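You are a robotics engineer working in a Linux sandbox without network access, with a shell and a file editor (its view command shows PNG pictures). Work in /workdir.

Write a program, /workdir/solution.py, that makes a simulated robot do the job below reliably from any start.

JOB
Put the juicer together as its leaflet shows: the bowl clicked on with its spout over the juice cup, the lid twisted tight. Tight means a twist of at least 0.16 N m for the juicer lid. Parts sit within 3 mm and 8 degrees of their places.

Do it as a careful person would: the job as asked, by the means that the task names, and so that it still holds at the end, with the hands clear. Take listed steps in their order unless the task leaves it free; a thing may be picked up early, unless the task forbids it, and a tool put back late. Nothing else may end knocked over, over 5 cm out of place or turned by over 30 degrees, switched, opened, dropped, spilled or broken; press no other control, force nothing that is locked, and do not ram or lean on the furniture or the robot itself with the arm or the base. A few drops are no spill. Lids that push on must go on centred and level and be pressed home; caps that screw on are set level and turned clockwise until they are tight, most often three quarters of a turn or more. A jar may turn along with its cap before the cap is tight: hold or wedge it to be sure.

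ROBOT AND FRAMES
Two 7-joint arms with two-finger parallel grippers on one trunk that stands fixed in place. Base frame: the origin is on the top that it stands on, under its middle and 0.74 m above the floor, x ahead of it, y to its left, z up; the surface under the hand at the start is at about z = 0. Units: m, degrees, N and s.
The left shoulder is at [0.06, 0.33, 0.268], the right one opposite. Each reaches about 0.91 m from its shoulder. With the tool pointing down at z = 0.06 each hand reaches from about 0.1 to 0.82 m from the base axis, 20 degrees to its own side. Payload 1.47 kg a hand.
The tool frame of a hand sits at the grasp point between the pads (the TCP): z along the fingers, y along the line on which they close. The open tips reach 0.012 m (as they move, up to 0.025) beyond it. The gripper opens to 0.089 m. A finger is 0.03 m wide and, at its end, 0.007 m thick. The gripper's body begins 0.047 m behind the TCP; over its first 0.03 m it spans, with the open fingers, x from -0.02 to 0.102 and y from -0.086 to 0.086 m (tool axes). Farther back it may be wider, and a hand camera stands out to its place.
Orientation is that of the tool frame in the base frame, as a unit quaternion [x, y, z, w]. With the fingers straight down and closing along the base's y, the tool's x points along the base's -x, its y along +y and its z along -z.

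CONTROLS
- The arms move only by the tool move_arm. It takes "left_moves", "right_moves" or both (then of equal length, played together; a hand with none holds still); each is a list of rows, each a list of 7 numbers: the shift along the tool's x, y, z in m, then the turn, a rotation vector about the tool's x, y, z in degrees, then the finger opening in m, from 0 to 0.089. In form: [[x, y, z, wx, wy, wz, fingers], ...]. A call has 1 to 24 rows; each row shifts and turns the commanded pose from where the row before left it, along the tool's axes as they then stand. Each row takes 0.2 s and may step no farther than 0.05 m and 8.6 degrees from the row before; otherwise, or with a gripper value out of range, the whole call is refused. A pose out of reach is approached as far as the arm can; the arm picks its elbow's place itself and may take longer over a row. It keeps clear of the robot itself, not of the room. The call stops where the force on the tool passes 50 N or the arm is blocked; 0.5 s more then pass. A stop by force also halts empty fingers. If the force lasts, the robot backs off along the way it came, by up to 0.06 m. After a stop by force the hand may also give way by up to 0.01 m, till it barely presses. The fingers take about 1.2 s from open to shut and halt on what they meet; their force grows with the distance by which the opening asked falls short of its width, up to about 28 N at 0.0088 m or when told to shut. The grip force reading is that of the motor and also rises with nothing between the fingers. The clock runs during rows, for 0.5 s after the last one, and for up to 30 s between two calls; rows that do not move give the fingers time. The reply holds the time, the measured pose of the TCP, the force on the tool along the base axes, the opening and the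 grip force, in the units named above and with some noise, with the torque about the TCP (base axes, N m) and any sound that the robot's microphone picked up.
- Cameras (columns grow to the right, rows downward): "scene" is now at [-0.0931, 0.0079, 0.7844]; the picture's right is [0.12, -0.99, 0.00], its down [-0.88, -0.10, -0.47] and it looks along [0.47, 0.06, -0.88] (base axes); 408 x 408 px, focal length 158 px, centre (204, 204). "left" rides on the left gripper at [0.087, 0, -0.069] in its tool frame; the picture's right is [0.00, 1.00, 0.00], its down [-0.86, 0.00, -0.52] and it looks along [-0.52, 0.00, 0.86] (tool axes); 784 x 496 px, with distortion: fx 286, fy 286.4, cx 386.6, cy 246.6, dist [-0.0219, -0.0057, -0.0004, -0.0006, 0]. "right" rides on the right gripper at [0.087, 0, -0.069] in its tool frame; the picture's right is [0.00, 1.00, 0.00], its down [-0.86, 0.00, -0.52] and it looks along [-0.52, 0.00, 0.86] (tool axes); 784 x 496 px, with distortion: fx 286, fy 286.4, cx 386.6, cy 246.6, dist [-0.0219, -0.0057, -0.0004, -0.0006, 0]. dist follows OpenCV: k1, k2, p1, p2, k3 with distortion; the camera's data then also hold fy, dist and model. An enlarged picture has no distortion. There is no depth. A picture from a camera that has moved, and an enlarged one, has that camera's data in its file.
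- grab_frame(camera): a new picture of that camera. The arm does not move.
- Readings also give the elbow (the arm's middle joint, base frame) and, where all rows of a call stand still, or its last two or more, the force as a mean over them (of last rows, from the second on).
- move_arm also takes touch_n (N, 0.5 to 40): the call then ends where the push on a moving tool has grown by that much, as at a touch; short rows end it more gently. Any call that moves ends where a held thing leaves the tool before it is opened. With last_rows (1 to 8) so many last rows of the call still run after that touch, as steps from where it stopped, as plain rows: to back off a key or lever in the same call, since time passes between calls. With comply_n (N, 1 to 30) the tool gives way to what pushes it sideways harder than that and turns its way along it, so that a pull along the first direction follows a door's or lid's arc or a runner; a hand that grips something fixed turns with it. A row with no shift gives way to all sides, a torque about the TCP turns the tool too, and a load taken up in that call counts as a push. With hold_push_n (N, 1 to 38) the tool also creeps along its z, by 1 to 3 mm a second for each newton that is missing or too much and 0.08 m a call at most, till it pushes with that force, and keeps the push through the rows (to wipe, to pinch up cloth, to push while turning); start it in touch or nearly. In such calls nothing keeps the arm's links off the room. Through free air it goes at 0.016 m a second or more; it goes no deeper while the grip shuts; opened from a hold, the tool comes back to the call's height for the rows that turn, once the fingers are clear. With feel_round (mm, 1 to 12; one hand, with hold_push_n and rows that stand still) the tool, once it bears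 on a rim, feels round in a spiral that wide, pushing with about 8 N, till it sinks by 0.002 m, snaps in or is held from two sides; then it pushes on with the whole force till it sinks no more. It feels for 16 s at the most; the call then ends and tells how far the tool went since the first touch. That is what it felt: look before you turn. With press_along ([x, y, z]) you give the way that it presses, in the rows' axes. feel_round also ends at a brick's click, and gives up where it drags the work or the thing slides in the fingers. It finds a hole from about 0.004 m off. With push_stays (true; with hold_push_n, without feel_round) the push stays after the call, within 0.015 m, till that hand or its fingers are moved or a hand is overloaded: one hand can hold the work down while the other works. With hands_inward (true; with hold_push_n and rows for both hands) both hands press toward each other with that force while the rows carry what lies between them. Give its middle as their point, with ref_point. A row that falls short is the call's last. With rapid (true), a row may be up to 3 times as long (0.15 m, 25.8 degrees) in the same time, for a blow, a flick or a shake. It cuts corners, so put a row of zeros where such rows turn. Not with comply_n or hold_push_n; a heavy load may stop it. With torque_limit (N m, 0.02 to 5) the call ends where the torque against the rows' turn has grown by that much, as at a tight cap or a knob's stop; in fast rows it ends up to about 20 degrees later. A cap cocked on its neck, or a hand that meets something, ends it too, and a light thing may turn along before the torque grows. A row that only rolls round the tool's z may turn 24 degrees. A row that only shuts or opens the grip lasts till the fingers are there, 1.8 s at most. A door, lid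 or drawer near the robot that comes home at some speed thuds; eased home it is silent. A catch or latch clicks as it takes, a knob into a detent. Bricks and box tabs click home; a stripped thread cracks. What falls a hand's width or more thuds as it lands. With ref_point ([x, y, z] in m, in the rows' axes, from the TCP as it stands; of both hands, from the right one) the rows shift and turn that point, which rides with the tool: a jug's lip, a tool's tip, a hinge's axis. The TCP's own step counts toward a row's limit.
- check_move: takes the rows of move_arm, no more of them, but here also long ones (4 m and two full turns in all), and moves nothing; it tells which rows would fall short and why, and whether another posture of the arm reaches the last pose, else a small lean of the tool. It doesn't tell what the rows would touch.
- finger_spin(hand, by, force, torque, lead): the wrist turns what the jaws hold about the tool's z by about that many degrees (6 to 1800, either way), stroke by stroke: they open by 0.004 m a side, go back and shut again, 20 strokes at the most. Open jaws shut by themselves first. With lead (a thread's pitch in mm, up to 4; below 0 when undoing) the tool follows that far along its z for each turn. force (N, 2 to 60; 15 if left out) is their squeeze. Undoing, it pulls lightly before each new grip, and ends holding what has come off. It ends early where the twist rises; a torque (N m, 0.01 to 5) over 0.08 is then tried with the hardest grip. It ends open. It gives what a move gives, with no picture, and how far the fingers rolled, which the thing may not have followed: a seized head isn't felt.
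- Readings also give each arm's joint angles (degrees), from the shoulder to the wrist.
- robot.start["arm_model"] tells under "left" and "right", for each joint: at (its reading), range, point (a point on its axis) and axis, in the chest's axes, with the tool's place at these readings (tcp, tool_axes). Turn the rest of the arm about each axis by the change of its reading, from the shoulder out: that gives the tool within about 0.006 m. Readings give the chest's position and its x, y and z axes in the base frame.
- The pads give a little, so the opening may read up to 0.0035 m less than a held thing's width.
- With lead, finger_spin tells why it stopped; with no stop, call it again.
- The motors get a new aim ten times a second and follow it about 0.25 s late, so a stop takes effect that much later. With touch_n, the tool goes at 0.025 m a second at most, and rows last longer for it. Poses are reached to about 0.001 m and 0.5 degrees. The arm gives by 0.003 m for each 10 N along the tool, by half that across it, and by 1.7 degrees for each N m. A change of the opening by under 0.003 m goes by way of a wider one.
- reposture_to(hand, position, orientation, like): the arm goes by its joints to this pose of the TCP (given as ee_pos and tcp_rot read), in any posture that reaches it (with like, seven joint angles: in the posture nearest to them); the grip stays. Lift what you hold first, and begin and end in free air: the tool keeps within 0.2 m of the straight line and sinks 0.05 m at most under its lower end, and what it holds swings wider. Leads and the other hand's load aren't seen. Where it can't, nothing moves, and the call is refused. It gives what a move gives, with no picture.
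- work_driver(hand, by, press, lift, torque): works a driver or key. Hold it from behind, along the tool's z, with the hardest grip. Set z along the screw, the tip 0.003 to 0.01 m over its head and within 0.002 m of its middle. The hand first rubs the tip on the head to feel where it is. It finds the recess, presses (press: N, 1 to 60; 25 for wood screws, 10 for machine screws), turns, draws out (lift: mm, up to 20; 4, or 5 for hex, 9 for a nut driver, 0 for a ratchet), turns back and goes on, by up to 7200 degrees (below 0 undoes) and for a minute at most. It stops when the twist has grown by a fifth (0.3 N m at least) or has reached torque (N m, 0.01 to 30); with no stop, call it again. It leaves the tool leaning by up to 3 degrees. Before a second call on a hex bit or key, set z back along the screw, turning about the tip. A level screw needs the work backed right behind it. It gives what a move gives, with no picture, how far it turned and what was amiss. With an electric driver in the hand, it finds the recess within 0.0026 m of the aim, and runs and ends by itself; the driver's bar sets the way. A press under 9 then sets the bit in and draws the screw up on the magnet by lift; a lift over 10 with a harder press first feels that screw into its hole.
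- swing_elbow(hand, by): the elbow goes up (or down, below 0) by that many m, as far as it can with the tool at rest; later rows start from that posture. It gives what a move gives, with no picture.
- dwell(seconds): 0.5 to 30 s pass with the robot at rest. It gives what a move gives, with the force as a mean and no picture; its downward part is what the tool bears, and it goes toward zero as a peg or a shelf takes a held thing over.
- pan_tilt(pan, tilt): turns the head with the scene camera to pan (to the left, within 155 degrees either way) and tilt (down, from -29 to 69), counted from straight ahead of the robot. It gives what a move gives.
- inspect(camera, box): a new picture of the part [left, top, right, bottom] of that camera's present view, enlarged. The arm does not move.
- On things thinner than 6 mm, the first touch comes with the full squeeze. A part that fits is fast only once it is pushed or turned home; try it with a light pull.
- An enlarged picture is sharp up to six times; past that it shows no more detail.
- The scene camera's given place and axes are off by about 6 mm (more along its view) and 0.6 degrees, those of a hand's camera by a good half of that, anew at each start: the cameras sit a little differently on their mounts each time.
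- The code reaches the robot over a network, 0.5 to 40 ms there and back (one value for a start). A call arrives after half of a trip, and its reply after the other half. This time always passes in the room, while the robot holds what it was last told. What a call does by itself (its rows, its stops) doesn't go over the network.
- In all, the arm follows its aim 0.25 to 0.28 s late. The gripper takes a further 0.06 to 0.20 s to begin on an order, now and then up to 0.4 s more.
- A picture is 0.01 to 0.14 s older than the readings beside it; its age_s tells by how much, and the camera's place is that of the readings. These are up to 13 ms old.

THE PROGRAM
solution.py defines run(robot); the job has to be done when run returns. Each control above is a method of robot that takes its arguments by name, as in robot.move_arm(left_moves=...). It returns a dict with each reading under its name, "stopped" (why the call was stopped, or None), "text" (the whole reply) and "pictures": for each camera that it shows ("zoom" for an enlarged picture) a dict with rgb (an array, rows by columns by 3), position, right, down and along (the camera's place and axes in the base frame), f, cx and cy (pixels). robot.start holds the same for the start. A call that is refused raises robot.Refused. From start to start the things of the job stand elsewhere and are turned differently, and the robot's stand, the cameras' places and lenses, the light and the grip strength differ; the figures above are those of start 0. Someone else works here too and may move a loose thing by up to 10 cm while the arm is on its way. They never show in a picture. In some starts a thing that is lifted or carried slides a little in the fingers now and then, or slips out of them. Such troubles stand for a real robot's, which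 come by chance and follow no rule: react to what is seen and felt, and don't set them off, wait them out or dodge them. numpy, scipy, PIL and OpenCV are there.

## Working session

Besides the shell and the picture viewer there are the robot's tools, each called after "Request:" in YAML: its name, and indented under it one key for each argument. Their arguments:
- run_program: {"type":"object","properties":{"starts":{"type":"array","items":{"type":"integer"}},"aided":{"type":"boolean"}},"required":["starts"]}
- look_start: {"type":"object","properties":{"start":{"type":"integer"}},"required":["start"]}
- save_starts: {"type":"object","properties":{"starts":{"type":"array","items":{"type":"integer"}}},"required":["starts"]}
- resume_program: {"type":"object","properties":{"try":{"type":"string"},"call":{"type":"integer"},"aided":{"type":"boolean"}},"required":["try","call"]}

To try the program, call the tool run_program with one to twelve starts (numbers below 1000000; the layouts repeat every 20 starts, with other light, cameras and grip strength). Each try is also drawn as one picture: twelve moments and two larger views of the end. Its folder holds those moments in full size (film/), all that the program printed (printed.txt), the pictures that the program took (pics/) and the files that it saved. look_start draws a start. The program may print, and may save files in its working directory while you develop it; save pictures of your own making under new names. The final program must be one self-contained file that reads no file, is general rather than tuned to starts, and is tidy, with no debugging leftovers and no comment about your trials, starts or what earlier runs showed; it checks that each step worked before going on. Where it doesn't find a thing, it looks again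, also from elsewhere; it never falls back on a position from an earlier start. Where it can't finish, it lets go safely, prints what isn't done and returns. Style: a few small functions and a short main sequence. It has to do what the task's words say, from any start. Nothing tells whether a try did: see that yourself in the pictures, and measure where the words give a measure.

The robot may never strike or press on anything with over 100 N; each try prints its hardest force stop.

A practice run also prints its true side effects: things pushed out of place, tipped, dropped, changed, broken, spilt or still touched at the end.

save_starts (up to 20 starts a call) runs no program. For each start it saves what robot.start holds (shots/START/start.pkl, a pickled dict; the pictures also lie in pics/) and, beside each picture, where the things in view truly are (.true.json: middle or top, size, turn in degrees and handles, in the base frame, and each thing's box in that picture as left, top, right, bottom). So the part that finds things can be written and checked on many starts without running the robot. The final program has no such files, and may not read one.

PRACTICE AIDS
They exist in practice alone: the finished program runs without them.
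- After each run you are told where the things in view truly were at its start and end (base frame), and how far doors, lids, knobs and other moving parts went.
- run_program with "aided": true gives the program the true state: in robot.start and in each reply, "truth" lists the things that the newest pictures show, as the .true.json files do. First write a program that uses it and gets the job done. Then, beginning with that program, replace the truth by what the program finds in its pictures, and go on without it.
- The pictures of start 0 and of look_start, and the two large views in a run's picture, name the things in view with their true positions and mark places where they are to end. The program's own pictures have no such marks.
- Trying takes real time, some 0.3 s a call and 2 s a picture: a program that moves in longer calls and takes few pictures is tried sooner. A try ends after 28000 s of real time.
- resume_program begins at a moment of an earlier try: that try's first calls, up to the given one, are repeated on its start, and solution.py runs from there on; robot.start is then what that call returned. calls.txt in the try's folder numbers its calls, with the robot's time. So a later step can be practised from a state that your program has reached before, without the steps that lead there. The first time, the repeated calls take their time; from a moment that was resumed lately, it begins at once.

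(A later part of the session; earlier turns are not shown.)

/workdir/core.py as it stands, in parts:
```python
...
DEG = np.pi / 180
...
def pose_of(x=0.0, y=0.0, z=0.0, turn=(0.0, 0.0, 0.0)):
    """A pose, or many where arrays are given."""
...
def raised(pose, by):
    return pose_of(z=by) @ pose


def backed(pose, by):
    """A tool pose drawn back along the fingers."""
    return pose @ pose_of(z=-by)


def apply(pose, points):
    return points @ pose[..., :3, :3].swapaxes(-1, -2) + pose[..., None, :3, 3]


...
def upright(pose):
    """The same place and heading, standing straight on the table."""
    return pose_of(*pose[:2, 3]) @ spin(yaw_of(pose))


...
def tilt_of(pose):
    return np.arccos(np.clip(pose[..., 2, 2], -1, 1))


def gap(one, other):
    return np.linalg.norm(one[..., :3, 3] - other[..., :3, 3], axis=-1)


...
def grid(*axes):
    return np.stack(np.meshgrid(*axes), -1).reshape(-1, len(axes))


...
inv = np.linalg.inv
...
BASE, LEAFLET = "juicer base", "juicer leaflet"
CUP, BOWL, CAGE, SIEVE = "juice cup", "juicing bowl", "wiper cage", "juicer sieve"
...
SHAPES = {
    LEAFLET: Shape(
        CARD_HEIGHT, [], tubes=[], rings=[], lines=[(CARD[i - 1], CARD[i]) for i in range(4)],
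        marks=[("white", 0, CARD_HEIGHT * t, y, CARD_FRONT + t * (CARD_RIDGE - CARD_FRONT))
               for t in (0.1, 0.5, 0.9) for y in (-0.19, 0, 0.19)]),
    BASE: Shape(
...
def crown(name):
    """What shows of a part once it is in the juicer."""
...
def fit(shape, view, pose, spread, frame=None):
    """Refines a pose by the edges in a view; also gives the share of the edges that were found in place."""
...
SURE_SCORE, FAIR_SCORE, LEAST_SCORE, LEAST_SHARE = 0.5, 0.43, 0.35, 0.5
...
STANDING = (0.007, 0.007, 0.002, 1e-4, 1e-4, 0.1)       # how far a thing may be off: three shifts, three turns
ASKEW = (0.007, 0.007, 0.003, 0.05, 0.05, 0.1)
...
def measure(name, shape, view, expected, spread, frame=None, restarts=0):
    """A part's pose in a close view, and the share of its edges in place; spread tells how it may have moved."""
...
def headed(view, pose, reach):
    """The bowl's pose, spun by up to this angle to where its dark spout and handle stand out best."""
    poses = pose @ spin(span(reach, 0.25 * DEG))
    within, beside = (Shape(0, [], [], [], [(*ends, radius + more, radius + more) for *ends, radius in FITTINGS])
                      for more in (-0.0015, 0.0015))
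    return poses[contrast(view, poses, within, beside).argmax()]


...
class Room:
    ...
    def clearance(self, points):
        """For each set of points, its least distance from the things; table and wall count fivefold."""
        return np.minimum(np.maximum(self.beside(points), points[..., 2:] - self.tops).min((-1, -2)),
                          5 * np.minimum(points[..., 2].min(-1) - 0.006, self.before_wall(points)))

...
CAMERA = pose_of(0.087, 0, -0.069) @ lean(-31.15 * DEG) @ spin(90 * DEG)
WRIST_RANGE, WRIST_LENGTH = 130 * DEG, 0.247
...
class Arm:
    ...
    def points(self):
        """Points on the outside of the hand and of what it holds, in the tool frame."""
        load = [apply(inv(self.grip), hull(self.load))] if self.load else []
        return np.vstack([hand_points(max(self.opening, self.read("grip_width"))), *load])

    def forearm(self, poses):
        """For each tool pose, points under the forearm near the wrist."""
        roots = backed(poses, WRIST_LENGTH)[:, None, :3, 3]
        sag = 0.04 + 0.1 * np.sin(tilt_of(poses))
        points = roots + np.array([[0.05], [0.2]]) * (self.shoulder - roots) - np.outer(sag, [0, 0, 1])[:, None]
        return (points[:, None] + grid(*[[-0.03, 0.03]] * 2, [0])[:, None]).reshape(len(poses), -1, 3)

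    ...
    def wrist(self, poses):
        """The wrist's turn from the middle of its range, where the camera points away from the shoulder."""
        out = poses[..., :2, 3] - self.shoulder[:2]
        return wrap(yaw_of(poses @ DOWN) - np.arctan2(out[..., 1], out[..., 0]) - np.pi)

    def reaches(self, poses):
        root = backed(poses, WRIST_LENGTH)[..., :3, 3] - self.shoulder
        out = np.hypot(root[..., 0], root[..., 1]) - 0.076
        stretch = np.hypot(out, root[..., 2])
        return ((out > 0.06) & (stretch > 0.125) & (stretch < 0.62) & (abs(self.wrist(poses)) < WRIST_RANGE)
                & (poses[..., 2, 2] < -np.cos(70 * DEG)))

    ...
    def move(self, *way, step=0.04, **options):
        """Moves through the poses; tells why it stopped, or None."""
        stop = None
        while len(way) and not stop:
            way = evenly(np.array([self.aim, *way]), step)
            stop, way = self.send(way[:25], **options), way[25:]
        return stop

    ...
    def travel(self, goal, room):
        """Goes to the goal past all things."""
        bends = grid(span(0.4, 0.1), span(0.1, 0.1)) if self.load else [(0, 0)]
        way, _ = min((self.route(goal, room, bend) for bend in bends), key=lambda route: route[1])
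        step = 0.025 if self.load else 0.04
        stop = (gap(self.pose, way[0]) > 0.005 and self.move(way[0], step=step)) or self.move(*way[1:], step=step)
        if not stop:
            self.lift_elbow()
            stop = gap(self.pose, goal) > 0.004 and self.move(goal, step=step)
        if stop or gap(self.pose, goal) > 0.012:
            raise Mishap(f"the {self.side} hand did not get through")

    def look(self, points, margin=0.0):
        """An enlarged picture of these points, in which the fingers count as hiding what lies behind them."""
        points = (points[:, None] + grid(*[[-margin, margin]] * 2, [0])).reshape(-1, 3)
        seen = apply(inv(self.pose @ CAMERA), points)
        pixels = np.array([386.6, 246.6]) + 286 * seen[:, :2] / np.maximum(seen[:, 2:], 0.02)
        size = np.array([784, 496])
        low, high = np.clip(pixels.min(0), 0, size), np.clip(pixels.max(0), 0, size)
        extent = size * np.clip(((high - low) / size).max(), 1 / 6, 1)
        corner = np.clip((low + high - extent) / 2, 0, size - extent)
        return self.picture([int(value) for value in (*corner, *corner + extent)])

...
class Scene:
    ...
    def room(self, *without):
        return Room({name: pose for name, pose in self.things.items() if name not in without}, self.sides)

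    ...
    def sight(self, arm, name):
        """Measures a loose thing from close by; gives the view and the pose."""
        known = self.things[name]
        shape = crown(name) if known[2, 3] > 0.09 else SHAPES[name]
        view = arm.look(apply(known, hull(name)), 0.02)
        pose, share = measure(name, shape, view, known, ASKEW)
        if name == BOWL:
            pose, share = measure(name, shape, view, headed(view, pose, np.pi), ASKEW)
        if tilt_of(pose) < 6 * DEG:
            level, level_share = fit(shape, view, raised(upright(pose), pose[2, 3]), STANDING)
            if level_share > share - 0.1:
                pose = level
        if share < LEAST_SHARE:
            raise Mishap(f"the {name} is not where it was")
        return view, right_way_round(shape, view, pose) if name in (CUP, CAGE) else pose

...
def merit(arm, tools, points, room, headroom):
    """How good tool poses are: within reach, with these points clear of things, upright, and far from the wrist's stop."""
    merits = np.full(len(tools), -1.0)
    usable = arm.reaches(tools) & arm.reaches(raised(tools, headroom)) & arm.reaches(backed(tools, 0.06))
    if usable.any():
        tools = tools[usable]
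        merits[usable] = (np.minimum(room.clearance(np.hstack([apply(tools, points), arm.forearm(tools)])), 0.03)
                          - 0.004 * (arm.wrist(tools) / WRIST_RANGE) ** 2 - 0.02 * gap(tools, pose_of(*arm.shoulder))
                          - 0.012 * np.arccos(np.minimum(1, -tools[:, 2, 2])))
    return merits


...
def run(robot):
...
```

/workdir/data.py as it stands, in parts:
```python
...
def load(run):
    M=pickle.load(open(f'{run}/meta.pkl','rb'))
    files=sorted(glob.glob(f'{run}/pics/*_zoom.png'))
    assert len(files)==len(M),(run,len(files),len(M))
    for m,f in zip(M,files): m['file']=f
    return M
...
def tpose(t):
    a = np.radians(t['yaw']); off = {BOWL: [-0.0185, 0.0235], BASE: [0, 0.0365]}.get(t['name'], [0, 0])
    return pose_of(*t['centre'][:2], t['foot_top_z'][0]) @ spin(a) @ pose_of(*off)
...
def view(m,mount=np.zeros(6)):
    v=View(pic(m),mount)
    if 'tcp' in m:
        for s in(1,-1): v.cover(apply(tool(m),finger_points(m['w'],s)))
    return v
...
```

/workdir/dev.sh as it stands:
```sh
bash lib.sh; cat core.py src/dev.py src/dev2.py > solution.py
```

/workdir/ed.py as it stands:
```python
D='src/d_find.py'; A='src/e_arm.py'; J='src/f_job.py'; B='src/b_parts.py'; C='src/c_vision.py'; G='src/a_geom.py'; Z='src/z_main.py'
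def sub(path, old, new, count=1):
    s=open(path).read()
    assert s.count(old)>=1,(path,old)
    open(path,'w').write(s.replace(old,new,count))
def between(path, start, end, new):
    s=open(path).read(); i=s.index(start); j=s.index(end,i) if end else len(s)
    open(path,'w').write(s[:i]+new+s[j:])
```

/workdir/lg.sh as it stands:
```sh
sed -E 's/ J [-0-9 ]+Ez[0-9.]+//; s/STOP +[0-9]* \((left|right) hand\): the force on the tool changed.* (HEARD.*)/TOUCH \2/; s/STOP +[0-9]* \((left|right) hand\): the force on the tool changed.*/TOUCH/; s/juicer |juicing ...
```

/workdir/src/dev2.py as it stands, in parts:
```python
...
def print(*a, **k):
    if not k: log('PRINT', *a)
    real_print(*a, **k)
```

View /workdir/v/a.png

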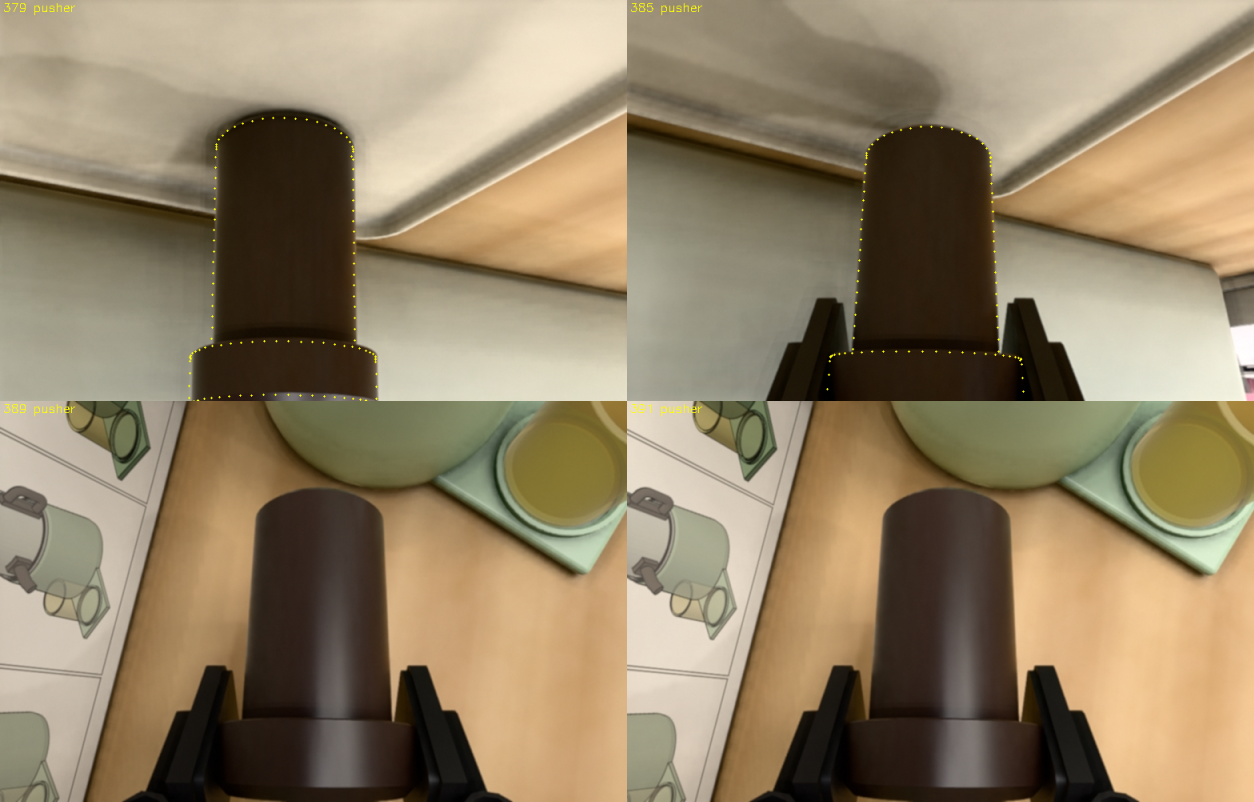

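```bash
cd /workdir; cat > e5.py <<'EOF'
from ed import *
sub(A, '''        points = (points[:, None] + grid(*[[-margin, margin]] * 2, [0])).reshape(-1, 3)
        seen = apply(inv(self.pose @ CAMERA), points)
''', '''        seen = (apply(inv(self.pose @ CAMERA), points)[:, None] + grid(*[[-margin, margin]] * 2, [0])).reshape(-1, 3)
''')
sub(A, '''        return ((out > 0.06) & (stretch > 0.125) & (stretch < 0.62) & (abs(self.wrist(poses)) < WRIST_RANGE)
                & (poses[..., 2, 2] < -np.cos(70 * DEG)))''', '''        return ((out > 0.06) & (stretch > 0.125 + 0.1 * np.sin(tilt_of(poses)) ** 2) & (stretch < 0.62)
                & (abs(self.wrist(poses)) < WRIST_RANGE) & (tilt_of(poses) > 110 * DEG))''')
sub(A, '''            stop = gap(self.pose, goal) > 0.004 and self.move(goal, step=step)
''', '''            care = {"touch_n": 6} if room.clearance(apply(goal, self.points)) < 0.004 else {}
            stop = gap(self.pose, goal) > 0.004 and self.move(goal, step=step, **care)
''')
sub(J, '''        merits[usable] = (np.minimum(room.clearance(np.hstack([apply(tools, points), arm.forearm(tools)])), 0.03)
''', '''        swept = np.hstack([apply(tools, points), apply(backed(tools, 0.07), points), arm.forearm(tools)])
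        merits[usable] = (np.minimum(room.clearance(swept), 0.03)
''')
EOF
python e5.py; bash dev.sh; cat data.py; cat t31.py
```

```text
import pickle,cv2,glob,numpy as np
def load(run):
    M=pickle.load(open(f'{run}/meta.pkl','rb'))
    files=sorted(glob.glob(f'{run}/pics/*_zoom.png'))
    assert len(files)==len(M),(run,len(files),len(M))
    for m,f in zip(M,files): m['file']=f
    return M
def pic(m):
    return dict(m['pic'],rgb=cv2.imread(m['file'])[...,::-1])
from core import *
np.set_printoptions(precision=4,suppress=True,linewidth=200)
def tpose(t):
    a = np.radians(t['yaw']); off = {BOWL: [-0.0185, 0.0235], BASE: [0, 0.0365]}.get(t['name'], [0, 0])
    return pose_of(*t['centre'][:2], t['foot_top_z'][0]) @ spin(a) @ pose_of(*off)
def tool(m): return pose_of(*m['tcp'],Rotation.from_quat(m['rot']).as_rotvec())
def view(m,mount=np.zeros(6)):
    v=View(pic(m),mount)
    if 'tcp' in m:
        for s in(1,-1): v.cover(apply(tool(m),finger_points(m['w'],s)))
    return v
def draw(v,shape,pose,img=None,col=(0,255,255)):
    if img is None:
        img=(v.image**2*255).astype('u1')[...,::-1].copy(); img[v.open==0]=img[v.open==0]//2+[60,0,0]
    E,k=outline(shape,apply(inv(pose),v.eye[None])[0],0.003); E=E[k]
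    for u in v.project(apply(pose,E[:,:3])): cv2.circle(img,tuple(np.round(np.clip(u,-999,1999)).astype(int).tolist()),1,col,-1)
    return img
def fmt(T): return '(%.1f %.1f %.1f y%.1f t%.1f)' % (*T[:3, 3] * 1000, yaw_of(T) / DEG, tilt_of(T) / DEG)
"""in-hand measure replay: chains of see_load pictures"""
from data import *
import sys,glob
from multiprocessing import Pool
NEW={0.0505:0.0492,0.046:0.0452,0.0415:0.0407}
def errv(n,T,t):
    return (T[:3,3]-tpose(t)[:3,3]) if n in (BASE,BOWL) else (T@pose_of(z=SHAPES[n].height/2))[:3,3]-t['centre']
names=[n for n in STEPS if any(a in n for a in sys.argv[2].split(','))]
def one(run):
    try: M=load(run)
    except Exception as e: return []
    out=[]; grip=None; last=None
    for m in M:
        if 'sight' in m['stack']: grip=None
        if 'see_load' in m['stack'] and m['name'] in names:
            n=m['name']; site=Site(**m['site']); t=m['truth'].get(n); T=tool(m)
            if grip is None:
                grip=m['grip'].copy()
                if site.wall in NEW:
                    s=np.sign(grip[:2,3]@grip[:2,1]); grip=grip@pose_of(y=s*(NEW[site.wall]-site.wall))
            v=view(m,m['mount']); pads=T@pose_of(z=tip_reach(site.width)-0.008)
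            p=T@inv(grip)
            for wide in (1,2,1,3,1):
                p,s=measure(n,held(n),v,p,np.multiply(wide,PINCHED if site.wall else GRIPPED),pads)
                if s>.62: grip=inv(p)@T; break
            d=errv(n,p,t)*1000
            out.append((run[5:],m['n'],n,d,s,tilt_of(p)/DEG,t['tilt'],wrap(yaw_of(p)-t['yaw']*DEG)/DEG))
    return out
if __name__=='__main__':
    with Pool(2) as P: R=sum(P.map(one,sorted(glob.glob(sys.argv[1]))),[])
    for n in names:
        r=[x for x in R if x[2]==n]; e=np.array([np.hypot(*x[3][:2]) for x in r]); 
        print(n,len(r),'xy err med %.2f p90 %.2f'%(np.median(e),np.percentile(e,90)),'share p10 %.2f med %.2f'%tuple(np.percentile([x[4] for x in r],[10,50])))
        for x in r:
            if np.hypot(*x[3][:2])>2.2 or abs(x[5]-x[6])>3.5 or x[4]<.68: print('  ',x[0],x[1],'d',x[3].round(1),'s%.2f t%.1f/%d'%x[4:7],'dy%.1f'%x[7] if n==BOWL else '')
```

```bash
cd /workdir; cat > t42.py <<'EOF'
"""sight replay"""
from data import *
import sys,glob
from multiprocessing import Pool
def errv(n,T,t):
    return (T[:3,3]-tpose(t)[:3,3]) if n in (BASE,BOWL) else (T@pose_of(z=SHAPES[n].height/2))[:3,3]-t['centre']
def one(run):
    try: M=load(run)
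    except Exception as e: return []
    out=[]
    for m in M:
        if 'pick' in m['stack'] and 'sight' in m['stack']:
            name=m['name']; t=m['truth'].get(name); known=m['things'][name]; v=view(m,m['mount'])
            if not t: continue
            shape=crown(name) if known[2,3]>0.09 else SHAPES[name]
            pose,share=measure(name,shape,v,known,ASKEW)
            if name==BOWL: pose,share=measure(name,shape,v,headed(v,pose,np.pi),ASKEW)
            if share<LEAST_SHARE: continue
            old=new=pose; ls=0
            if tilt_of(pose)<6*DEG:
                level,l=fit(shape,v,raised(upright(pose),pose[2,3]),STANDING)
                if l>share-0.1: old=level
            if tilt_of(pose)<14*DEG:
                level,ls=measure(name,shape,v,raised(upright(pose),pose[2,3]),STANDING)
                if ls>share-0.1: new=level
            out.append((run[5:],m['n'],name,np.linalg.norm(errv(name,old,t))*1000,np.linalg.norm(errv(name,new,t))*1000,tilt_of(old)/DEG,tilt_of(new)/DEG,t['tilt'],share,ls))
    return out
if __name__=='__main__':
    with Pool(2) as P: R=sum(P.map(one,sorted(glob.glob(sys.argv[1]))),[])
    print(len(R),np.percentile([r[3] for r in R],[50,90,99]),np.percentile([r[4] for r in R],[50,90,99]))
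    for r in R:
        if abs(r[3]-r[4])>1 or abs(r[5]-r[6])>1 or r[3]>4: print(*r[:3],'err %.1f %.1f tilt %.1f %.1f T%d share %.2f %.2f'%r[3:])
EOF
time python t42.py 'runs/03[3-6]*' | head -50
```

```text
310 [0.8376 1.8316 9.7374] [0.8249 1.7238 7.056 ]
033_start42 53 juice cup err 2.7 0.2 tilt 2.8 0.0 T0 share 0.60 0.94
033_start46 216 pusher err 2.3 0.9 tilt 3.7 0.0 T0 share 0.80 0.92
033_start50 202 juicing bowl err 329.3 329.3 tilt 113.0 113.0 T157 share 0.65 0.00
033_start50 215 juicing bowl err 316.0 316.0 tilt 104.4 104.4 T159 share 0.70 0.00
034_start56 238 pusher err 9.8 1.0 tilt 7.6 0.0 T0 share 0.57 0.89
034_start67 194 juicer sieve err 4.1 4.4 tilt 0.0 0.0 T9 share 0.66 0.68
034_start67 298 juicer sieve err 8.8 0.3 tilt 0.0 0.0 T0 share 0.71 0.83
035_start57 310 pusher err 3.1 0.5 tilt 5.2 0.0 T0 share 0.92 0.88
035_start61 197 juicer lid err 7.3 7.3 tilt 0.0 0.0 T0 share 0.81 0.82
035_start67 195 juicer lid err 19.9 19.9 tilt 0.0 0.0 T0 share 0.89 0.88
036_start60 333 juicer lid err 3.9 0.2 tilt 1.1 0.0 T0 share 0.73 0.73
036_start63 406 pusher err 4.8 4.2 tilt 0.0 0.0 T0 share 0.65 0.66
real	2m46.535s
user	5m19.150s
sys	0m2.219s
```

```bash
cd /workdir; python - <<'EOF'
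from ed import *
sub(J, '''        if tilt_of(pose) < 6 * DEG:
            level, level_share = fit(shape, view, raised(upright(pose), pose[2, 3]), STANDING)
            if level_share > share - 0.1:
                pose = level
''', '''        if tilt_of(pose) < 14 * DEG:
            level, level_share = measure(name, shape, view, raised(upright(pose), pose[2, 3]), STANDING)
            if level_share > share - 0.1:
                pose, share = level, max(share, level_share)
''')
EOF
bash dev.sh; python t40.py | head -4
```

```text
dict_keys(['juicer leaflet', 'juicer base', 'juicer lid', 'wiper cage', 'juice cup', 'auger', 'juicing bowl', 'juicer sieve', 'pusher']) [0.54412698 0.10123243] 0.03448877005838741
[[ 0.69 -0.72 -0.04  0.6 ]
 [ 0.04  0.09 -1.    0.4 ]
 [ 0.72  0.69  0.09  0.02]
```

Request:
run_program:
  starts: [57,70,71,73,74,75,76,78,79,80,81,82]
  aided: true

```text
start 57: the program ran to its end; ended at 498 s after 289 calls; force stops 0; side effects: none; picture: runs/037_start57/film.png
truly, at the start (base frame, m): juicer base middle [0.245, 0.06, 0.066], turned 123.0 degrees; wiper cage middle [0.44, 0.539, 0.042], turned -90.0 degrees; juicer sieve middle [0.483, -0.312, 0.043], turned -99.0 degrees; auger middle [0.243, -0.433, 0.039], turned -168.0 degrees; pusher middle [0.598, 0.443, 0.038], turned 99.0 degrees; juice cup middle [0.285, 0.41, 0.037], turned -14.0 degrees; juicing bowl middle [0.262, -0.228, 0.047], turned -12.0 degrees; juicer lid middle [0.436, 0.409, 0.041], turned -90.0 degrees; juicer leaflet middle [0.546, 0.1, 0.133], turned -90.0 degrees; right juicer tray middle [0.358, -0.265, 0.006], turned -90.0 degrees; left juicer tray middle [0.341, 0.473, 0.006], turned -90.0 degrees
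truly, at the end (base frame, m): juicer base middle [0.245, 0.06, 0.066], turned 123.0 degrees; wiper cage middle [0.214, 0.04, 0.142], turned 177.0 degrees; juicer sieve middle [0.214, 0.04, 0.143], turned -28.0 degrees; pusher middle [0.215, 0.04, 0.225], turned -145.0 degrees; juice cup middle [0.299, 0.095, 0.042], turned -24.0 degrees; juicing bowl middle [0.225, 0.069, 0.143], turned 122.0 degrees; juicer lid middle [0.214, 0.04, 0.21], turned 146.0 degrees; right juicer tray middle [0.358, -0.265, 0.006], turned -90.0 degrees; left juicer tray middle [0.341, 0.473, 0.006], turned -90.0 degrees
the juice cup is in place
the juicing bowl is in place
the wiper cage is in place
the juicer sieve is in place
the auger is in place
the juicer lid is in place
the pusher needs another grip; trying again
the pusher is in place

start 70: the program ran to its end; ended at 427 s after 251 calls; force stops 0; side effects: none; picture: runs/037_start70/film.png
truly, at the start (base frame, m): juicer base middle [0.238, 0.068, 0.066], turned 152.0 degrees; wiper cage middle [0.362, 0.596, 0.042], turned -176.0 degrees; juicer sieve middle [0.449, -0.309, 0.043], turned -88.0 degrees; auger middle [0.249, -0.14, 0.043], turned 171.0 degrees; pusher middle [0.326, 0.312, 0.038], turned -142.0 degrees; juice cup middle [0.23, 0.256, 0.033], turned -131.0 degrees; juicing bowl middle [0.421, -0.189, 0.047], turned -88.0 degrees; juicer lid middle [0.373, 0.456, 0.041], turned -88.0 degrees; juicer leaflet middle [0.492, 0.146, 0.133], turned -90.0 degrees; right juicer tray middle [0.347, -0.237, 0.006], turned -88.0 degrees
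truly, at the end (base frame, m): juicer base middle [0.238, 0.068, 0.066], turned 152.0 degrees; wiper cage middle [0.22, 0.036, 0.142], turned 77.0 degrees; juicer sieve middle [0.22, 0.036, 0.143], turned -29.0 degrees; pusher middle [0.221, 0.035, 0.225], turned -154.0 degrees; juice cup middle [0.27, 0.123, 0.042], turned -71.0 degrees; juicing bowl middle [0.216, 0.066, 0.143], turned 152.0 degrees; juicer lid middle [0.221, 0.035, 0.21], turned 150.0 degrees; right juicer tray middle [0.347, -0.237, 0.006], turned -88.0 degrees; left juicer tray middle [0.276, 0.518, 0.006], turned -88.0 degrees
the juice cup is in place
the juicing bowl is in place
the wiper cage is in place
the juicer sieve is in place
the auger is in place
the juicer lid is in place
the pusher is in place

start 71: the program ran to its end; ended at 423 s after 248 calls; force stops 0; side effects: none; picture: runs/037_start71/film.png
truly, at the start (base frame, m): juicer base middle [0.256, 0.062, 0.066], turned -56.0 degrees; wiper cage middle [0.348, 0.549, 0.042], turned 0.0 degrees; juicer sieve middle [0.555, -0.372, 0.039], turned 137.0 degrees; auger middle [0.292, -0.224, 0.043], turned 148.0 degrees; pusher middle [0.297, 0.37, 0.042], turned 84.0 degrees; juice cup middle [0.283, 0.276, 0.033], turned 77.0 degrees; juicing bowl middle [0.434, -0.219, 0.047], turned -90.0 degrees; juicer lid middle [0.453, 0.4, 0.041], turned -90.0 degrees; right juicer tray middle [0.358, -0.265, 0.006], turned -90.0 degrees; juicer leaflet middle [0.546, 0.1, 0.133], turned -90.0 degrees
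truly, at the end (base frame, m): juicer base middle [0.256, 0.062, 0.066], turned -56.0 degrees; wiper cage middle [0.285, 0.082, 0.142], turned -93.0 degrees; juicer sieve middle [0.285, 0.082, 0.143], turned -163.0 degrees; pusher middle [0.286, 0.082, 0.225], turned 32.0 degrees; juice cup middle [0.202, 0.025, 0.042], turned -3.0 degrees; juicing bowl middle [0.276, 0.053, 0.143], turned -57.0 degrees; juicer lid middle [0.286, 0.082, 0.21], turned 105.0 degrees; left juicer tray middle [0.358, 0.465, 0.006], turned -90.0 degrees; right juicer tray middle [0.358, -0.265, 0.006], turned -90.0 degrees
the juice cup is in place
the juicing bowl is in place
the wiper cage is in place
the juicer sieve is in place
the auger is in place
the juicer lid is in place
the pusher is in place

start 73: the program ran to its end; ended at 637 s after 395 calls; force stops 0; side effects: none; picture: runs/037_start73/film.png
truly, at the start (base frame, m): juicer base middle [0.247, 0.011, 0.066], turned 128.0 degrees; wiper cage middle [0.458, 0.53, 0.042], turned -90.0 degrees; juicer sieve middle [0.248, -0.357, 0.043], turned 32.0 degrees; auger middle [0.302, -0.254, 0.043], turned 92.0 degrees; pusher middle [0.277, 0.18, 0.038], turned 85.0 degrees; juice cup middle [0.333, 0.295, 0.033], turned -41.0 degrees; juicing bowl middle [0.45, -0.283, 0.047], turned -20.0 degrees; juicer lid middle [0.453, 0.4, 0.041], turned -90.0 degrees; juicer leaflet middle [0.546, 0.1, 0.133], turned -90.0 degrees; right juicer tray middle [0.358, -0.275, 0.006], turned -89.0 degrees
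truly, at the end (base frame, m): juicer base middle [0.247, 0.011, 0.066], turned 128.0 degrees; wiper cage middle [0.218, -0.01, 0.142], turned -146.0 degrees; juicer sieve middle [0.218, -0.01, 0.143], turned 124.0 degrees; pusher middle [0.219, -0.012, 0.226], turned 149.0 degrees; juice cup middle [0.296, 0.049, 0.042], turned -16.0 degrees; juicing bowl middle [0.226, 0.019, 0.143], turned 127.0 degrees; juicer lid middle [0.218, -0.011, 0.211], turned 91.0 degrees; left juicer tray middle [0.358, 0.465, 0.006], turned -90.0 degrees; right juicer tray middle [0.358, -0.275, 0.006], turned -89.0 degrees
the juice cup has left the fingers; trying again
the juice cup is in place
the juicing bowl is in place
the wiper cage is in place
the juicer sieve is in place
the auger has left the fingers; trying again
the auger is in place
the juicer lid is in place
the pusher has left the fingers; trying again
the pusher needs another grip; trying again
the left hand did not get through; trying again
the left hand did not get through; trying again
the pusher needs another grip; trying again
the pusher is in place

start 74: the program ran to its end; ended at 849 s after 490 calls; force stops 0; side effects: none; picture: runs/037_start74/film.png
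truly, at the start (base frame, m): juicer base middle [0.212, -0.012, 0.066], turned 5.0 degrees; wiper cage middle [0.418, 0.479, 0.042], turned -90.0 degrees; juicer sieve middle [0.446, -0.371, 0.043], turned 41.0 degrees; auger middle [0.218, -0.373, 0.043], turned 54.0 degrees; pusher middle [0.209, 0.396, 0.042], turned 142.0 degrees; juice cup middle [0.345, 0.056, 0.033], turned 102.0 degrees; juicing bowl middle [0.293, -0.24, 0.047], turned 95.0 degrees; juicer lid middle [0.236, 0.185, 0.037], turned -171.0 degrees; juicer leaflet middle [0.496, 0.05, 0.133], turned -90.0 degrees; right juicer tray middle [0.323, -0.326, 0.006], turned -93.0 degrees
truly, at the end (base frame, m): juicer base middle [0.146, 0.018, 0.066], turned 9.0 degrees; wiper cage middle [0.141, 0.054, 0.142], turned 90.0 degrees; juicer sieve middle [0.14, 0.054, 0.143], turned 125.0 degrees; pusher middle [0.14, 0.054, 0.226], turned 97.0 degrees; juice cup middle [0.157, -0.045, 0.042], turned 37.0 degrees; juicing bowl middle [0.163, 0.033, 0.143], turned 9.0 degrees; juicer lid middle [0.14, 0.054, 0.211], turned 46.0 degrees; right juicer tray middle [0.323, -0.326, 0.006], turned -93.0 degrees; left juicer tray middle [0.308, 0.415, 0.006], turned -90.0 degrees
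the juicer is not where it was; trying again
the juice cup has left the fingers; trying again
the juice cup is in place
the juicing bowl needs another grip; trying again
the juicing bowl is in place
the wiper cage is in place
the juicer sieve has left the fingers; trying again
the fingers met something at the juicer sieve; trying again
the juicer sieve needs another grip; trying again
the juicer sieve is in place
the auger is in place
the juicer lid is in place
the pusher is in place

start 75: the program ran to its end; ended at 499 s after 304 calls; force stops 0; side effects: none; picture: runs/037_start75/film.png
truly, at the start (base frame, m): juicer base middle [0.246, 0.135, 0.066], turned -70.0 degrees; wiper cage middle [0.194, 0.511, 0.042], turned -101.0 degrees; juicer sieve middle [0.205, -0.36, 0.043], turned -126.0 degrees; auger middle [0.255, -0.039, 0.039], turned -125.0 degrees; pusher middle [0.34, 0.528, 0.042], turned -73.0 degrees; juice cup middle [0.249, 0.377, 0.037], turned -128.0 degrees; juicing bowl middle [0.256, -0.175, 0.047], turned 86.0 degrees; juicer lid middle [0.385, 0.389, 0.041], turned -88.0 degrees; laundry basket middle [0.203, 0.735, 0.055], turned -90.0 degrees; pink t-shirt middle [0.195, 0.746, 0.034], its own corners (two of the hem, then the upper outer ends) [[0.231, 0.686, 0.006], [0.21, 0.727, 0.005], [0.245, 0.823, 0.009], [0.104, 0.703, 0.005]], the middle of its top edge [0.151, 0.821, 0.013], 24% lying open; blue striped towel middle [0.412, 0.741, 0.029], its own corners [[0.422, 0.794, 0.005], [0.375, 0.659, 0.005], [0.429, 0.704, 0.047], [0.487, 0.841, 0.014]], 21% lying open; juicer leaflet middle [0.496, 0.1, 0.133], turned -90.0 degrees; right juicer tray middle [0.308, -0.265, 0.006], turned -90.0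 degrees; left juicer tray middle [0.308, 0.465, 0.006], turned -90.0 degrees; green face cloth middle [0.021, 0.727, 0.018], its own corners [[-0.011, 0.77, 0.005], [-0.067, 0.711, 0.005], [0.048, 0.629, 0.009], [0.113, 0.804, 0.005]], 42% lying open
truly, at the end (base frame, m): juicer base middle [0.246, 0.135, 0.066], turned -70.0 degrees; wiper cage middle [0.28, 0.147, 0.142], turned 175.0 degrees; juicer sieve middle [0.28, 0.148, 0.143], turned -166.0 degrees; pusher middle [0.281, 0.147, 0.226], turned -116.0 degrees; juice cup middle [0.186, 0.114, 0.042], turned 133.0 degrees; juicing bowl middle [0.263, 0.121, 0.143], turned -71.0 degrees; juicer lid middle [0.28, 0.147, 0.211], turned 109.0 degrees; left juicer tray middle [0.308, 0.465, 0.006], turned -90.0 degrees; right juicer tray middle [0.308, -0.265, 0.006], turned -90.0 degrees
the fingers met something at the juice cup; trying again
the juice cup is in place
the juicing bowl is in place
the wiper cage is in place
the juicer sieve is in place
the auger is in place
the juicer lid is in place
the pusher has left the fingers; trying again
the pusher is in place

start 76: the program ran to its end; ended at 557 s after 330 calls; force stops 0; side effects: none; picture: runs/037_start76/film.png
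truly, at the start (base frame, m): juicer base middle [0.303, 0.102, 0.066], turned -117.0 degrees; wiper cage middle [0.454, 0.55, 0.042], turned -78.0 degrees; juicer sieve middle [0.28, -0.336, 0.043], turned 91.0 degrees; auger middle [0.577, -0.225, 0.039], turned -156.0 degrees; pusher middle [0.251, 0.56, 0.042], turned 38.0 degrees; juice cup middle [0.572, 0.385, 0.033], turned 22.0 degrees; juicing bowl middle [0.284, -0.175, 0.047], turned -169.0 degrees; juicer lid middle [0.395, 0.398, 0.041], turned -77.0 degrees; juicer leaflet middle [0.546, 0.1, 0.133], turned -90.0 degrees; right juicer tray middle [0.358, -0.265, 0.006], turned -90.0 degrees; left juicer tray middle [0.343, 0.472, 0.006], turned -91.0 degrees
truly, at the end (base frame, m): juicer base middle [0.303, 0.102, 0.066], turned -117.0 degrees; wiper cage middle [0.336, 0.084, 0.142], turned -153.0 degrees; juicer sieve middle [0.336, 0.084, 0.143], turned 155.0 degrees; pusher middle [0.336, 0.085, 0.225], turned 57.0 degrees; juice cup middle [0.245, 0.13, 0.042], turned 75.0 degrees; juicing bowl middle [0.305, 0.079, 0.143], turned -117.0 degrees; juicer lid middle [0.335, 0.085, 0.21], turned 177.0 degrees; right juicer tray middle [0.358, -0.265, 0.006], turned -90.0 degrees; left juicer tray middle [0.343, 0.472, 0.006], turned -91.0 degrees
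the juice cup is in place
the juicing bowl has left the fingers; trying again
the juicing bowl has left the fingers; trying again
the juicing bowl is in place
the wiper cage is in place
the juicer sieve has left the fingers; trying again
the juicer sieve is in place
the auger is in place
the juicer lid is in place
the pusher is in place

start 78: the program ran to its end; ended at 450 s after 249 calls; force stops 0; side effects: jc auger on the floor; picture: runs/037_start78/film.png
truly, at the start (base frame, m): juicer base middle [0.308, 0.036, 0.066], turned -74.0 degrees; wiper cage middle [0.462, 0.439, 0.042], turned -27.0 degrees; juicer sieve middle [0.403, -0.364, 0.043], turned 130.0 degrees; auger middle [0.293, -0.429, 0.039], turned -169.0 degrees; pusher middle [0.291, 0.547, 0.042], turned -124.0 degrees; juice cup middle [0.309, 0.45, 0.037], turned 57.0 degrees; juicing bowl middle [0.292, -0.169, 0.047], turned 104.0 degrees; juicer lid middle [0.35, 0.262, 0.037], turned -88.0 degrees; juicer leaflet middle [0.546, 0.1, 0.133], turned -90.0 degrees; right juicer tray middle [0.358, -0.265, 0.006], turned -90.0 degrees; left juicer tray middle [0.358, 0.465, 0.006], turned -90.0 degrees
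truly, at the end (base frame, m): juicer base middle [0.308, 0.036, 0.066], turned -74.0 degrees; wiper cage middle [0.342, 0.046, 0.142], turned -89.0 degrees; juicer sieve middle [0.342, 0.046, 0.143], turned -158.0 degrees; pusher middle [0.291, 0.547, 0.042], turned -124.0 degrees; juice cup middle [0.247, 0.018, 0.042], turned -46.0 degrees; juicing bowl middle [0.325, 0.021, 0.143], turned -74.0 degrees; juicer lid middle [0.35, 0.262, 0.037], turned -88.0 degrees; left juicer tray middle [0.358, 0.465, 0.006], turned -90.0 degrees; right juicer tray middle [0.358, -0.263, 0.006], turned -91.0 degrees
the juice cup is in place
the juicing bowl is in place
the wiper cage is in place
the juicer sieve is in place
the auger has left the fingers; trying again
Not done: auger, juicer lid, pusher, as the auger cannot be found

start 79: the program ran to its end; ended at 535 s after 316 calls; force stops 0; side effects: none; picture: runs/037_start79/film.png
truly, at the start (base frame, m): juicer base middle [0.298, 0.013, 0.066], turned 21.0 degrees; wiper cage middle [0.345, 0.26, 0.038], turned 1.0 degrees; juicer sieve middle [0.242, -0.19, 0.043], turned 120.0 degrees; auger middle [0.263, -0.316, 0.043], turned -34.0 degrees; pusher middle [0.583, 0.49, 0.038], turned -149.0 degrees; juice cup middle [0.244, 0.47, 0.037], turned -55.0 degrees; juicing bowl middle [0.453, -0.32, 0.047], turned 86.0 degrees; juicer lid middle [0.447, 0.407, 0.041], turned -90.0 degrees; right juicer tray middle [0.325, -0.269, 0.006], turned -89.0 degrees; juicer leaflet middle [0.546, 0.1, 0.133], turned -90.0 degrees
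truly, at the end (base frame, m): juicer base middle [0.298, 0.013, 0.066], turned 21.0 degrees; wiper cage middle [0.284, 0.047, 0.142], turned -36.0 degrees; juicer sieve middle [0.285, 0.048, 0.143], turned 140.0 degrees; pusher middle [0.284, 0.047, 0.225], turned 19.0 degrees; juice cup middle [0.32, -0.047, 0.042], turned -58.0 degrees; juicing bowl middle [0.311, 0.031, 0.143], turned 20.0 degrees; juicer lid middle [0.285, 0.047, 0.21], turned 173.0 degrees; left juicer tray middle [0.353, 0.473, 0.006], turned -90.0 degrees; right juicer tray middle [0.325, -0.269, 0.006], turned -89.0 degrees
the juice cup is in place
the juicing bowl has left the fingers; trying again
the juicing bowl cannot be made out in the fingers; trying again
the juicing bowl is in place
the wiper cage is in place
the juicer sieve is in place
the auger is in place
the juicer lid is in place
the pusher is in place

start 80: the program ran to its end; ended at 436 s after 306 calls; force stops 0; side effects: none; picture: runs/037_start80/film.png
truly, at the start (base frame, m): juicer base middle [0.271, -0.068, 0.066], turned -114.0 degrees; wiper cage middle [0.26, 0.393, 0.042], turned 152.0 degrees; juicer sieve middle [0.412, -0.4, 0.043], turned -85.0 degrees; auger middle [0.219, -0.237, 0.043], turned 93.0 degrees; pusher middle [0.202, 0.509, 0.042], turned 73.0 degrees; juice cup middle [0.282, 0.111, 0.033], turned 53.0 degrees; juicing bowl middle [0.378, -0.281, 0.047], turned -85.0 degrees; juicer lid middle [0.403, 0.35, 0.041], turned -90.0 degrees; juicer leaflet middle [0.496, 0.05, 0.133], turned -90.0 degrees; right juicer tray middle [0.306, -0.333, 0.006], turned -85.0 degrees
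truly, at the end (base frame, m): juicer base middle [0.271, -0.068, 0.066], turned -114.0 degrees; wiper cage middle [0.303, -0.082, 0.142], turned 76.0 degrees; juicer sieve middle [0.303, -0.082, 0.143], turned -27.0 degrees; pusher middle [0.202, 0.509, 0.042], turned 73.0 degrees; juice cup middle [0.214, -0.042, 0.042], turned 131.0 degrees; juicing bowl middle [0.274, -0.09, 0.143], turned -115.0 degrees; juicer lid middle [0.304, -0.083, 0.21], turned 84.0 degrees; left juicer tray middle [0.308, 0.415, 0.006], turned -90.0 degrees; right juicer tray middle [0.306, -0.333, 0.006], turned -85.0 degrees
the juice cup is in place
the juicing bowl is in place
the wiper cage is in place
the juicer sieve has left the fingers; trying again
the juicer sieve is in place
the auger is in place
the juicer lid is in place
no hand can take the pusher where it seems to lie; looking again
no hand can take the pusher where it seems to lie; looking again
no hand can take the pusher where it seems to lie; looking again
no hand can take the pusher where it seems to lie; looking again
no hand can take the pusher where it seems to lie; looking again
no hand can take the pusher where it seems to lie; looking again
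no hand can take the pusher where it seems to lie; looking again
no hand can take the pusher where it seems to lie; looking again
no hand can take the pusher where it seems to lie; looking again
no hand can take the pusher where it seems to lie; looking again
no hand can take the pusher where it seems to lie; looking again
no hand can take the pusher where it seems to lie; looking again
Not done: pusher, as the pusher could not be put in

start 81: the program ran to its end; ended at 466 s after 281 calls; force stops 0; side effects: none; picture: runs/037_start81/film.png
truly, at the start (base frame, m): juicer base middle [0.241, 0.175, 0.066], turned -31.0 degrees; wiper cage middle [0.366, 0.589, 0.042], turned -90.0 degrees; juicer sieve middle [0.445, -0.305, 0.043], turned -89.0 degrees; auger middle [0.177, -0.004, 0.039], turned -122.0 degrees; pusher middle [0.168, 0.494, 0.042], turned 107.0 degrees; juice cup middle [0.244, 0.601, 0.037], turned -9.0 degrees; juicing bowl middle [0.419, -0.184, 0.047], turned -89.0 degrees; juicer lid middle [0.362, 0.459, 0.041], turned -90.0 degrees; juicer leaflet middle [0.5, 0.139, 0.133], turned -90.0 degrees; right juicer tray middle [0.344, -0.232, 0.006], turned -89.0 degrees; left juicer tray middle [0.267, 0.523, 0.006], turned -90.0 degrees
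truly, at the end (base frame, m): juicer base middle [0.241, 0.175, 0.066], turned -31.0 degrees; wiper cage middle [0.259, 0.207, 0.142], turned -174.0 degrees; juicer sieve middle [0.259, 0.207, 0.143], turned -27.0 degrees; pusher middle [0.26, 0.207, 0.225], turned 22.0 degrees; juice cup middle [0.209, 0.121, 0.042], turned -52.0 degrees; juicing bowl middle [0.264, 0.176, 0.143], turned -30.0 degrees; juicer lid middle [0.26, 0.207, 0.21], turned 162.0 degrees; right juicer tray middle [0.344, -0.232, 0.006], turned -89.0 degrees
the juice cup is in place
the juicing bowl is in place
the wiper cage is in place
the juicer sieve has left the fingers; trying again
the juicer sieve is in place
the auger is in place
the juicer lid is in place
the pusher is in place

start 82: the program ran to its end; ended at 1310 s after 1030 calls; force stops 0; side effects: none; picture: runs/037_start82/film.png
truly, at the start (base frame, m): juicer base middle [0.315, 0.224, 0.066], turned 123.0 degrees; wiper cage middle [0.406, 0.594, 0.042], turned -17.0 degrees; juicer sieve middle [0.272, -0.3, 0.043], turned -91.0 degrees; auger middle [0.437, -0.142, 0.043], turned 87.0 degrees; pusher middle [0.301, 0.402, 0.042], turned 17.0 degrees; juice cup middle [0.244, 0.545, 0.037], turned 152.0 degrees; juicing bowl middle [0.257, -0.136, 0.047], turned 166.0 degrees; juicer lid middle [0.453, 0.45, 0.041], turned -90.0 degrees; juicer leaflet middle [0.546, 0.15, 0.133], turned -90.0 degrees; right juicer tray middle [0.358, -0.215, 0.006], turned -90.0 degrees; left juicer tray middle [0.358, 0.515, 0.006], turned -90.0 degrees
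truly, at the end (base frame, m): juicer base middle [0.315, 0.224, 0.066], turned 123.0 degrees; wiper cage middle [0.408, 0.595, 0.042], turned -17.0 degrees; juicer sieve middle [0.272, -0.3, 0.043], turned -91.0 degrees; auger middle [0.437, -0.142, 0.043], turned 87.0 degrees; pusher middle [0.304, 0.402, 0.042], turned 17.0 degrees; juice cup middle [0.368, 0.259, 0.042], turned 118.0 degrees; juicing bowl middle [0.257, -0.136, 0.047], turned 166.0 degrees; juicer lid middle [0.467, 0.457, 0.041], turned -84.0 degrees; left juicer tray middle [0.36, 0.515, 0.006], turned -90.0 degrees; right juicer tray middle [0.358, -0.215, 0.006], turned -90.0 degrees
the juice cup is not where it was; trying again
the juice cup is not where it was; trying again
the juice cup is not where it was; trying again
the juice cup is not where it was; trying again
the juice cup is not where it was; trying again
the juice cup lies otherwise than it seemed; trying again
the juice cup is not where it was; trying again
the juice cup lies otherwise than it seemed; trying again
the juice cup lies otherwise than it seemed; trying again
the juice cup lies otherwise than it seemed; trying again
the fingers did not close on the juice cup; trying again
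Not done: juice cup, juicing bowl, wiper cage, juicer sieve, auger, juicer lid, pusher, as the juice cup could not be put in
```

```bash
cd /workdir; W=160 bash lg.sh runs/037_start82 | grep -E "PLAN|PRINT|FIND cup|EXAM cup|SIGHT cup|FAIL|MOVED|STOP|TOUCH" | head -60
```

```text
  FIND cup None 0.39 (242.1 551.0 1.7 y11 t0.0) d(-1.9 6.0 -2.3) !! Tt0
    EXAM cup 0.51 (240.8 551.0 1.5 y-53 t0.0) d(-3.2 6.0 -2.5) !! Tt0
PLAN cup left 0 (240.8 551.0 1.5 y-53 t0.0) lean 0
  SIGHT cup (243.9 544.7 3.9 y-53 t0.0) d(-0.1 -0.3 -0.1) Tt0 0.95 7
88 179s l lower (368.5 259.6 75.1 y-167 t0.0) F [-0.3, 0.3, 0.6] Tz 0.02 w53.0 TOUCH
  FIND cup 0 0.16 (374.8 279.7 8.0 y126 t0.1) d(6.8 20.7 -1.0) !! Tt0
  FIND cup 0.17 0.20 (293.3 268.5 1.9 y152 t0.0) d(-74.7 9.5 -7.1) !! Tt0
  FIND cup 0.17 0.33 (300.4 225.6 28.8 y-89 t90.0) d(-86.8 -6.5 -13.2) !! Tt0
    EXAM cup 0.03 (296.9 250.2 19.6 y-19 t40.3) d(-65.9 11.9 2.8) !! Tt0
  FIND cup 0.17 0.26 (499.8 315.5 38.8 y111 t100.0) d(133.9 88.9 -9.0) !! Tt0
    EXAM cup 0.27 (482.5 316.9 39.3 y-116 t100.0) d(114.6 90.4 -8.4) !! Tt0
  FIND cup 0.17 0.22 (322.6 231.9 34.4 y21 t74.7) d(-52.2 4.0 1.1) !! Tt0
    EXAM cup 0.17 (344.8 247.9 16.9 y-131 t35.3) d(-24.5 7.9 1.9) !! Tt0
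  FIND cup None 0.19 (290.4 267.1 1.7 y-65 t0.0) d(-77.6 8.1 -7.3) !! Tt0
  FIND cup None 0.24 (454.4 504.9 29.3 y81 t90.0) d(119.4 244.3 -12.7) !! Tt0
    EXAM cup 0.22 (456.1 500.9 30.9 y74 t87.7) d(121.1 241.9 -9.7) !! Tt0
  FIND cup None 0.27 (413.4 313.1 38.5 y44 t100.0) d(44.9 86.6 -9.3) !! Tt0
    EXAM cup 0.23 (397.6 316.9 39.4 y47 t100.0) d(29.8 90.4 -8.3) !! Tt0
  FIND cup None 0.29 (507.3 211.6 25.2 y21 t81.8) d(106.7 -48.0 -12.0) !! Tt0
    EXAM cup 0.07 (475.5 214.6 28.5 y4 t90.0) d(76.4 -33.5 -13.5) !! Tt0
  FIND cup 0 0.21 (366.9 261.8 5.3 y-70 t0.1) d(-1.0 2.8 -3.7) !! Tt0
    EXAM cup 0.22 (366.5 261.6 5.9 y-72 t0.1) d(-1.4 2.6 -3.1) !! Tt0
  FIND cup 0.17 0.23 (367.0 266.2 0.1 y-11 t0.0) d(-1.0 7.2 -8.9) !! Tt0
    EXAM cup 0.40 (355.7 267.9 20.8 y122 t45.3) d(-12.3 32.4 2.0) !! Tt0
  FIND cup 0.17 0.27 (295.0 221.4 28.8 y130 t90.0) d(-92.8 -11.2 -13.2) !! Tt0
    EXAM cup 0.01 (254.3 239.0 2.5 y-122 t0.0) d(-113.7 -20.0 -6.5) !! Tt0
  FIND cup 0.17 0.21 (373.9 372.4 39.9 y-57 t100.0) d(3.0 81.0 -7.8) !! Tt0
    EXAM cup 0.31 (360.7 307.0 23.1 y150 t78.0) d(-7.2 80.3 -12.1) !! Tt0
  FIND cup 0.17 0.31 (366.8 294.1 25.7 y-39 t44.1) d(-1.0 12.2 7.4) !! Tt0
    EXAM cup 0.41 (367.8 262.9 25.5 y-59 t45.7) d(0.2 27.5 6.6) !! Tt0
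  FIND cup None 0.23 (368.1 269.1 1.6 y47 t0.0) d(0.1 10.1 -7.4) !! Tt0
    EXAM cup 0.36 (381.3 269.5 18.6 y-89 t44.9) d(12.6 33.8 -0.0) !! Tt0
  FIND cup None 0.30 (299.7 224.2 29.6 y115 t90.0) d(-88.2 -8.5 -12.4) !! Tt0
    EXAM cup 0.01 (257.3 241.3 1.5 y-48 t0.0) d(-110.7 -17.7 -7.5) !! Tt0
  FIND cup None 0.20 (371.8 372.6 40.2 y-56 t100.0) d(1.9 81.2 -7.6) !! Tt0
    EXAM cup 0.31 (359.9 306.7 23.0 y5 t78.3) d(-8.5 80.0 -12.3) !! Tt0
  FIND cup None 0.24 (297.6 223.6 33.0 y-159 t88.0) d(-89.4 -8.5 -7.9) !! Tt0
    EXAM cup 0.04 (257.8 259.8 25.9 y-16 t34.8) d(-109.6 19.6 11.0) !! Tt0
  FIND cup 0 0.16 (373.2 279.4 9.8 y127 t0.1) d(5.2 20.4 0.8) !! Tt0
  FIND cup 0.17 0.18 (290.4 267.0 2.3 y-67 t0.0) d(-77.6 8.0 -6.7) !! Tt0
  FIND cup 0.17 0.31 (311.2 233.4 28.6 y92 t90.0) d(-76.3 1.0 -13.4) !! Tt0
    EXAM cup 0.00 (275.8 276.1 2.4 y84 t0.0) d(-92.2 17.1 -6.6) !! Tt0
  FIND cup 0.17 0.19 (315.2 370.8 40.1 y15 t100.0) d(-49.6 79.5 -7.6) !! Tt0
  FIND cup 0.17 0.26 (314.6 235.3 17.9 y111 t84.8) d(-69.3 5.1 -21.1) !! Tt0
    EXAM cup 0.00 (288.2 287.8 1.2 y131 t0.0) d(-79.8 28.8 -7.8) !! Tt0
  FIND cup None 0.19 (290.9 268.3 0.5 y-65 t0.0) d(-77.1 9.3 -8.5) !! Tt0
  FIND cup None 0.28 (310.8 232.7 30.1 y170 t90.0) d(-76.5 0.5 -11.9) !! Tt0
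    EXAM cup 0.00 (270.2 261.2 2.3 y-143 t0.0) d(-97.8 2.2 -6.7) !! Tt0
  FIND cup None 0.26 (305.7 713.7 38.2 y123 t100.0) d(-60.2 422.3 -9.5) !! Tt0
    EXAM cup 0.33 (321.6 712.6 40.0 y78 t100.0) d(-45.8 421.1 -7.7) !! Tt0
  FIND cup None 0.32 (381.1 601.6 35.9 y87 t78.6) d(13.2 375.0 0.5) !! Tt0
    EXAM cup 0.39 (378.1 601.9 30.7 y-12 t77.8) d(10.2 375.1 -4.3) !! Tt0
  FIND cup 0 0.17 (376.4 279.8 9.8 y48 t0.1) d(8.4 20.8 0.8) !! Tt0
  FIND cup 0.17 0.19 (284.3 263.0 2.0 y154 t0.0) d(-83.7 4.0 -7.0) !! Tt0
  FIND cup 0.17 0.35 (300.0 225.4 29.5 y95 t90.0) d(-87.2 -6.8 -12.5) !! Tt0
    EXAM cup 0.02 (296.8 278.8 1.8 y47 t0.0) d(-71.2 19.8 -7.2) !! Tt0
  FIND cup 0.17 0.20 (299.1 366.9 40.9 y28 t100.0) d(-61.1 76.4 -6.8) !! Tt0
  FIND cup 0.17 0.33 (289.4 216.1 47.1 y59 t88.3) d(-96.7 -15.3 6.1) !! Tt0
    EXAM cup 0.00 (263.3 240.7 1.7 y60 t0.0) d(-104.7 -18.3 -7.3) !! Tt0
  FIND cup None 0.18 (295.4 269.8 1.6 y79 t0.0) d(-72.6 10.8 -7.4) !! Tt0
```

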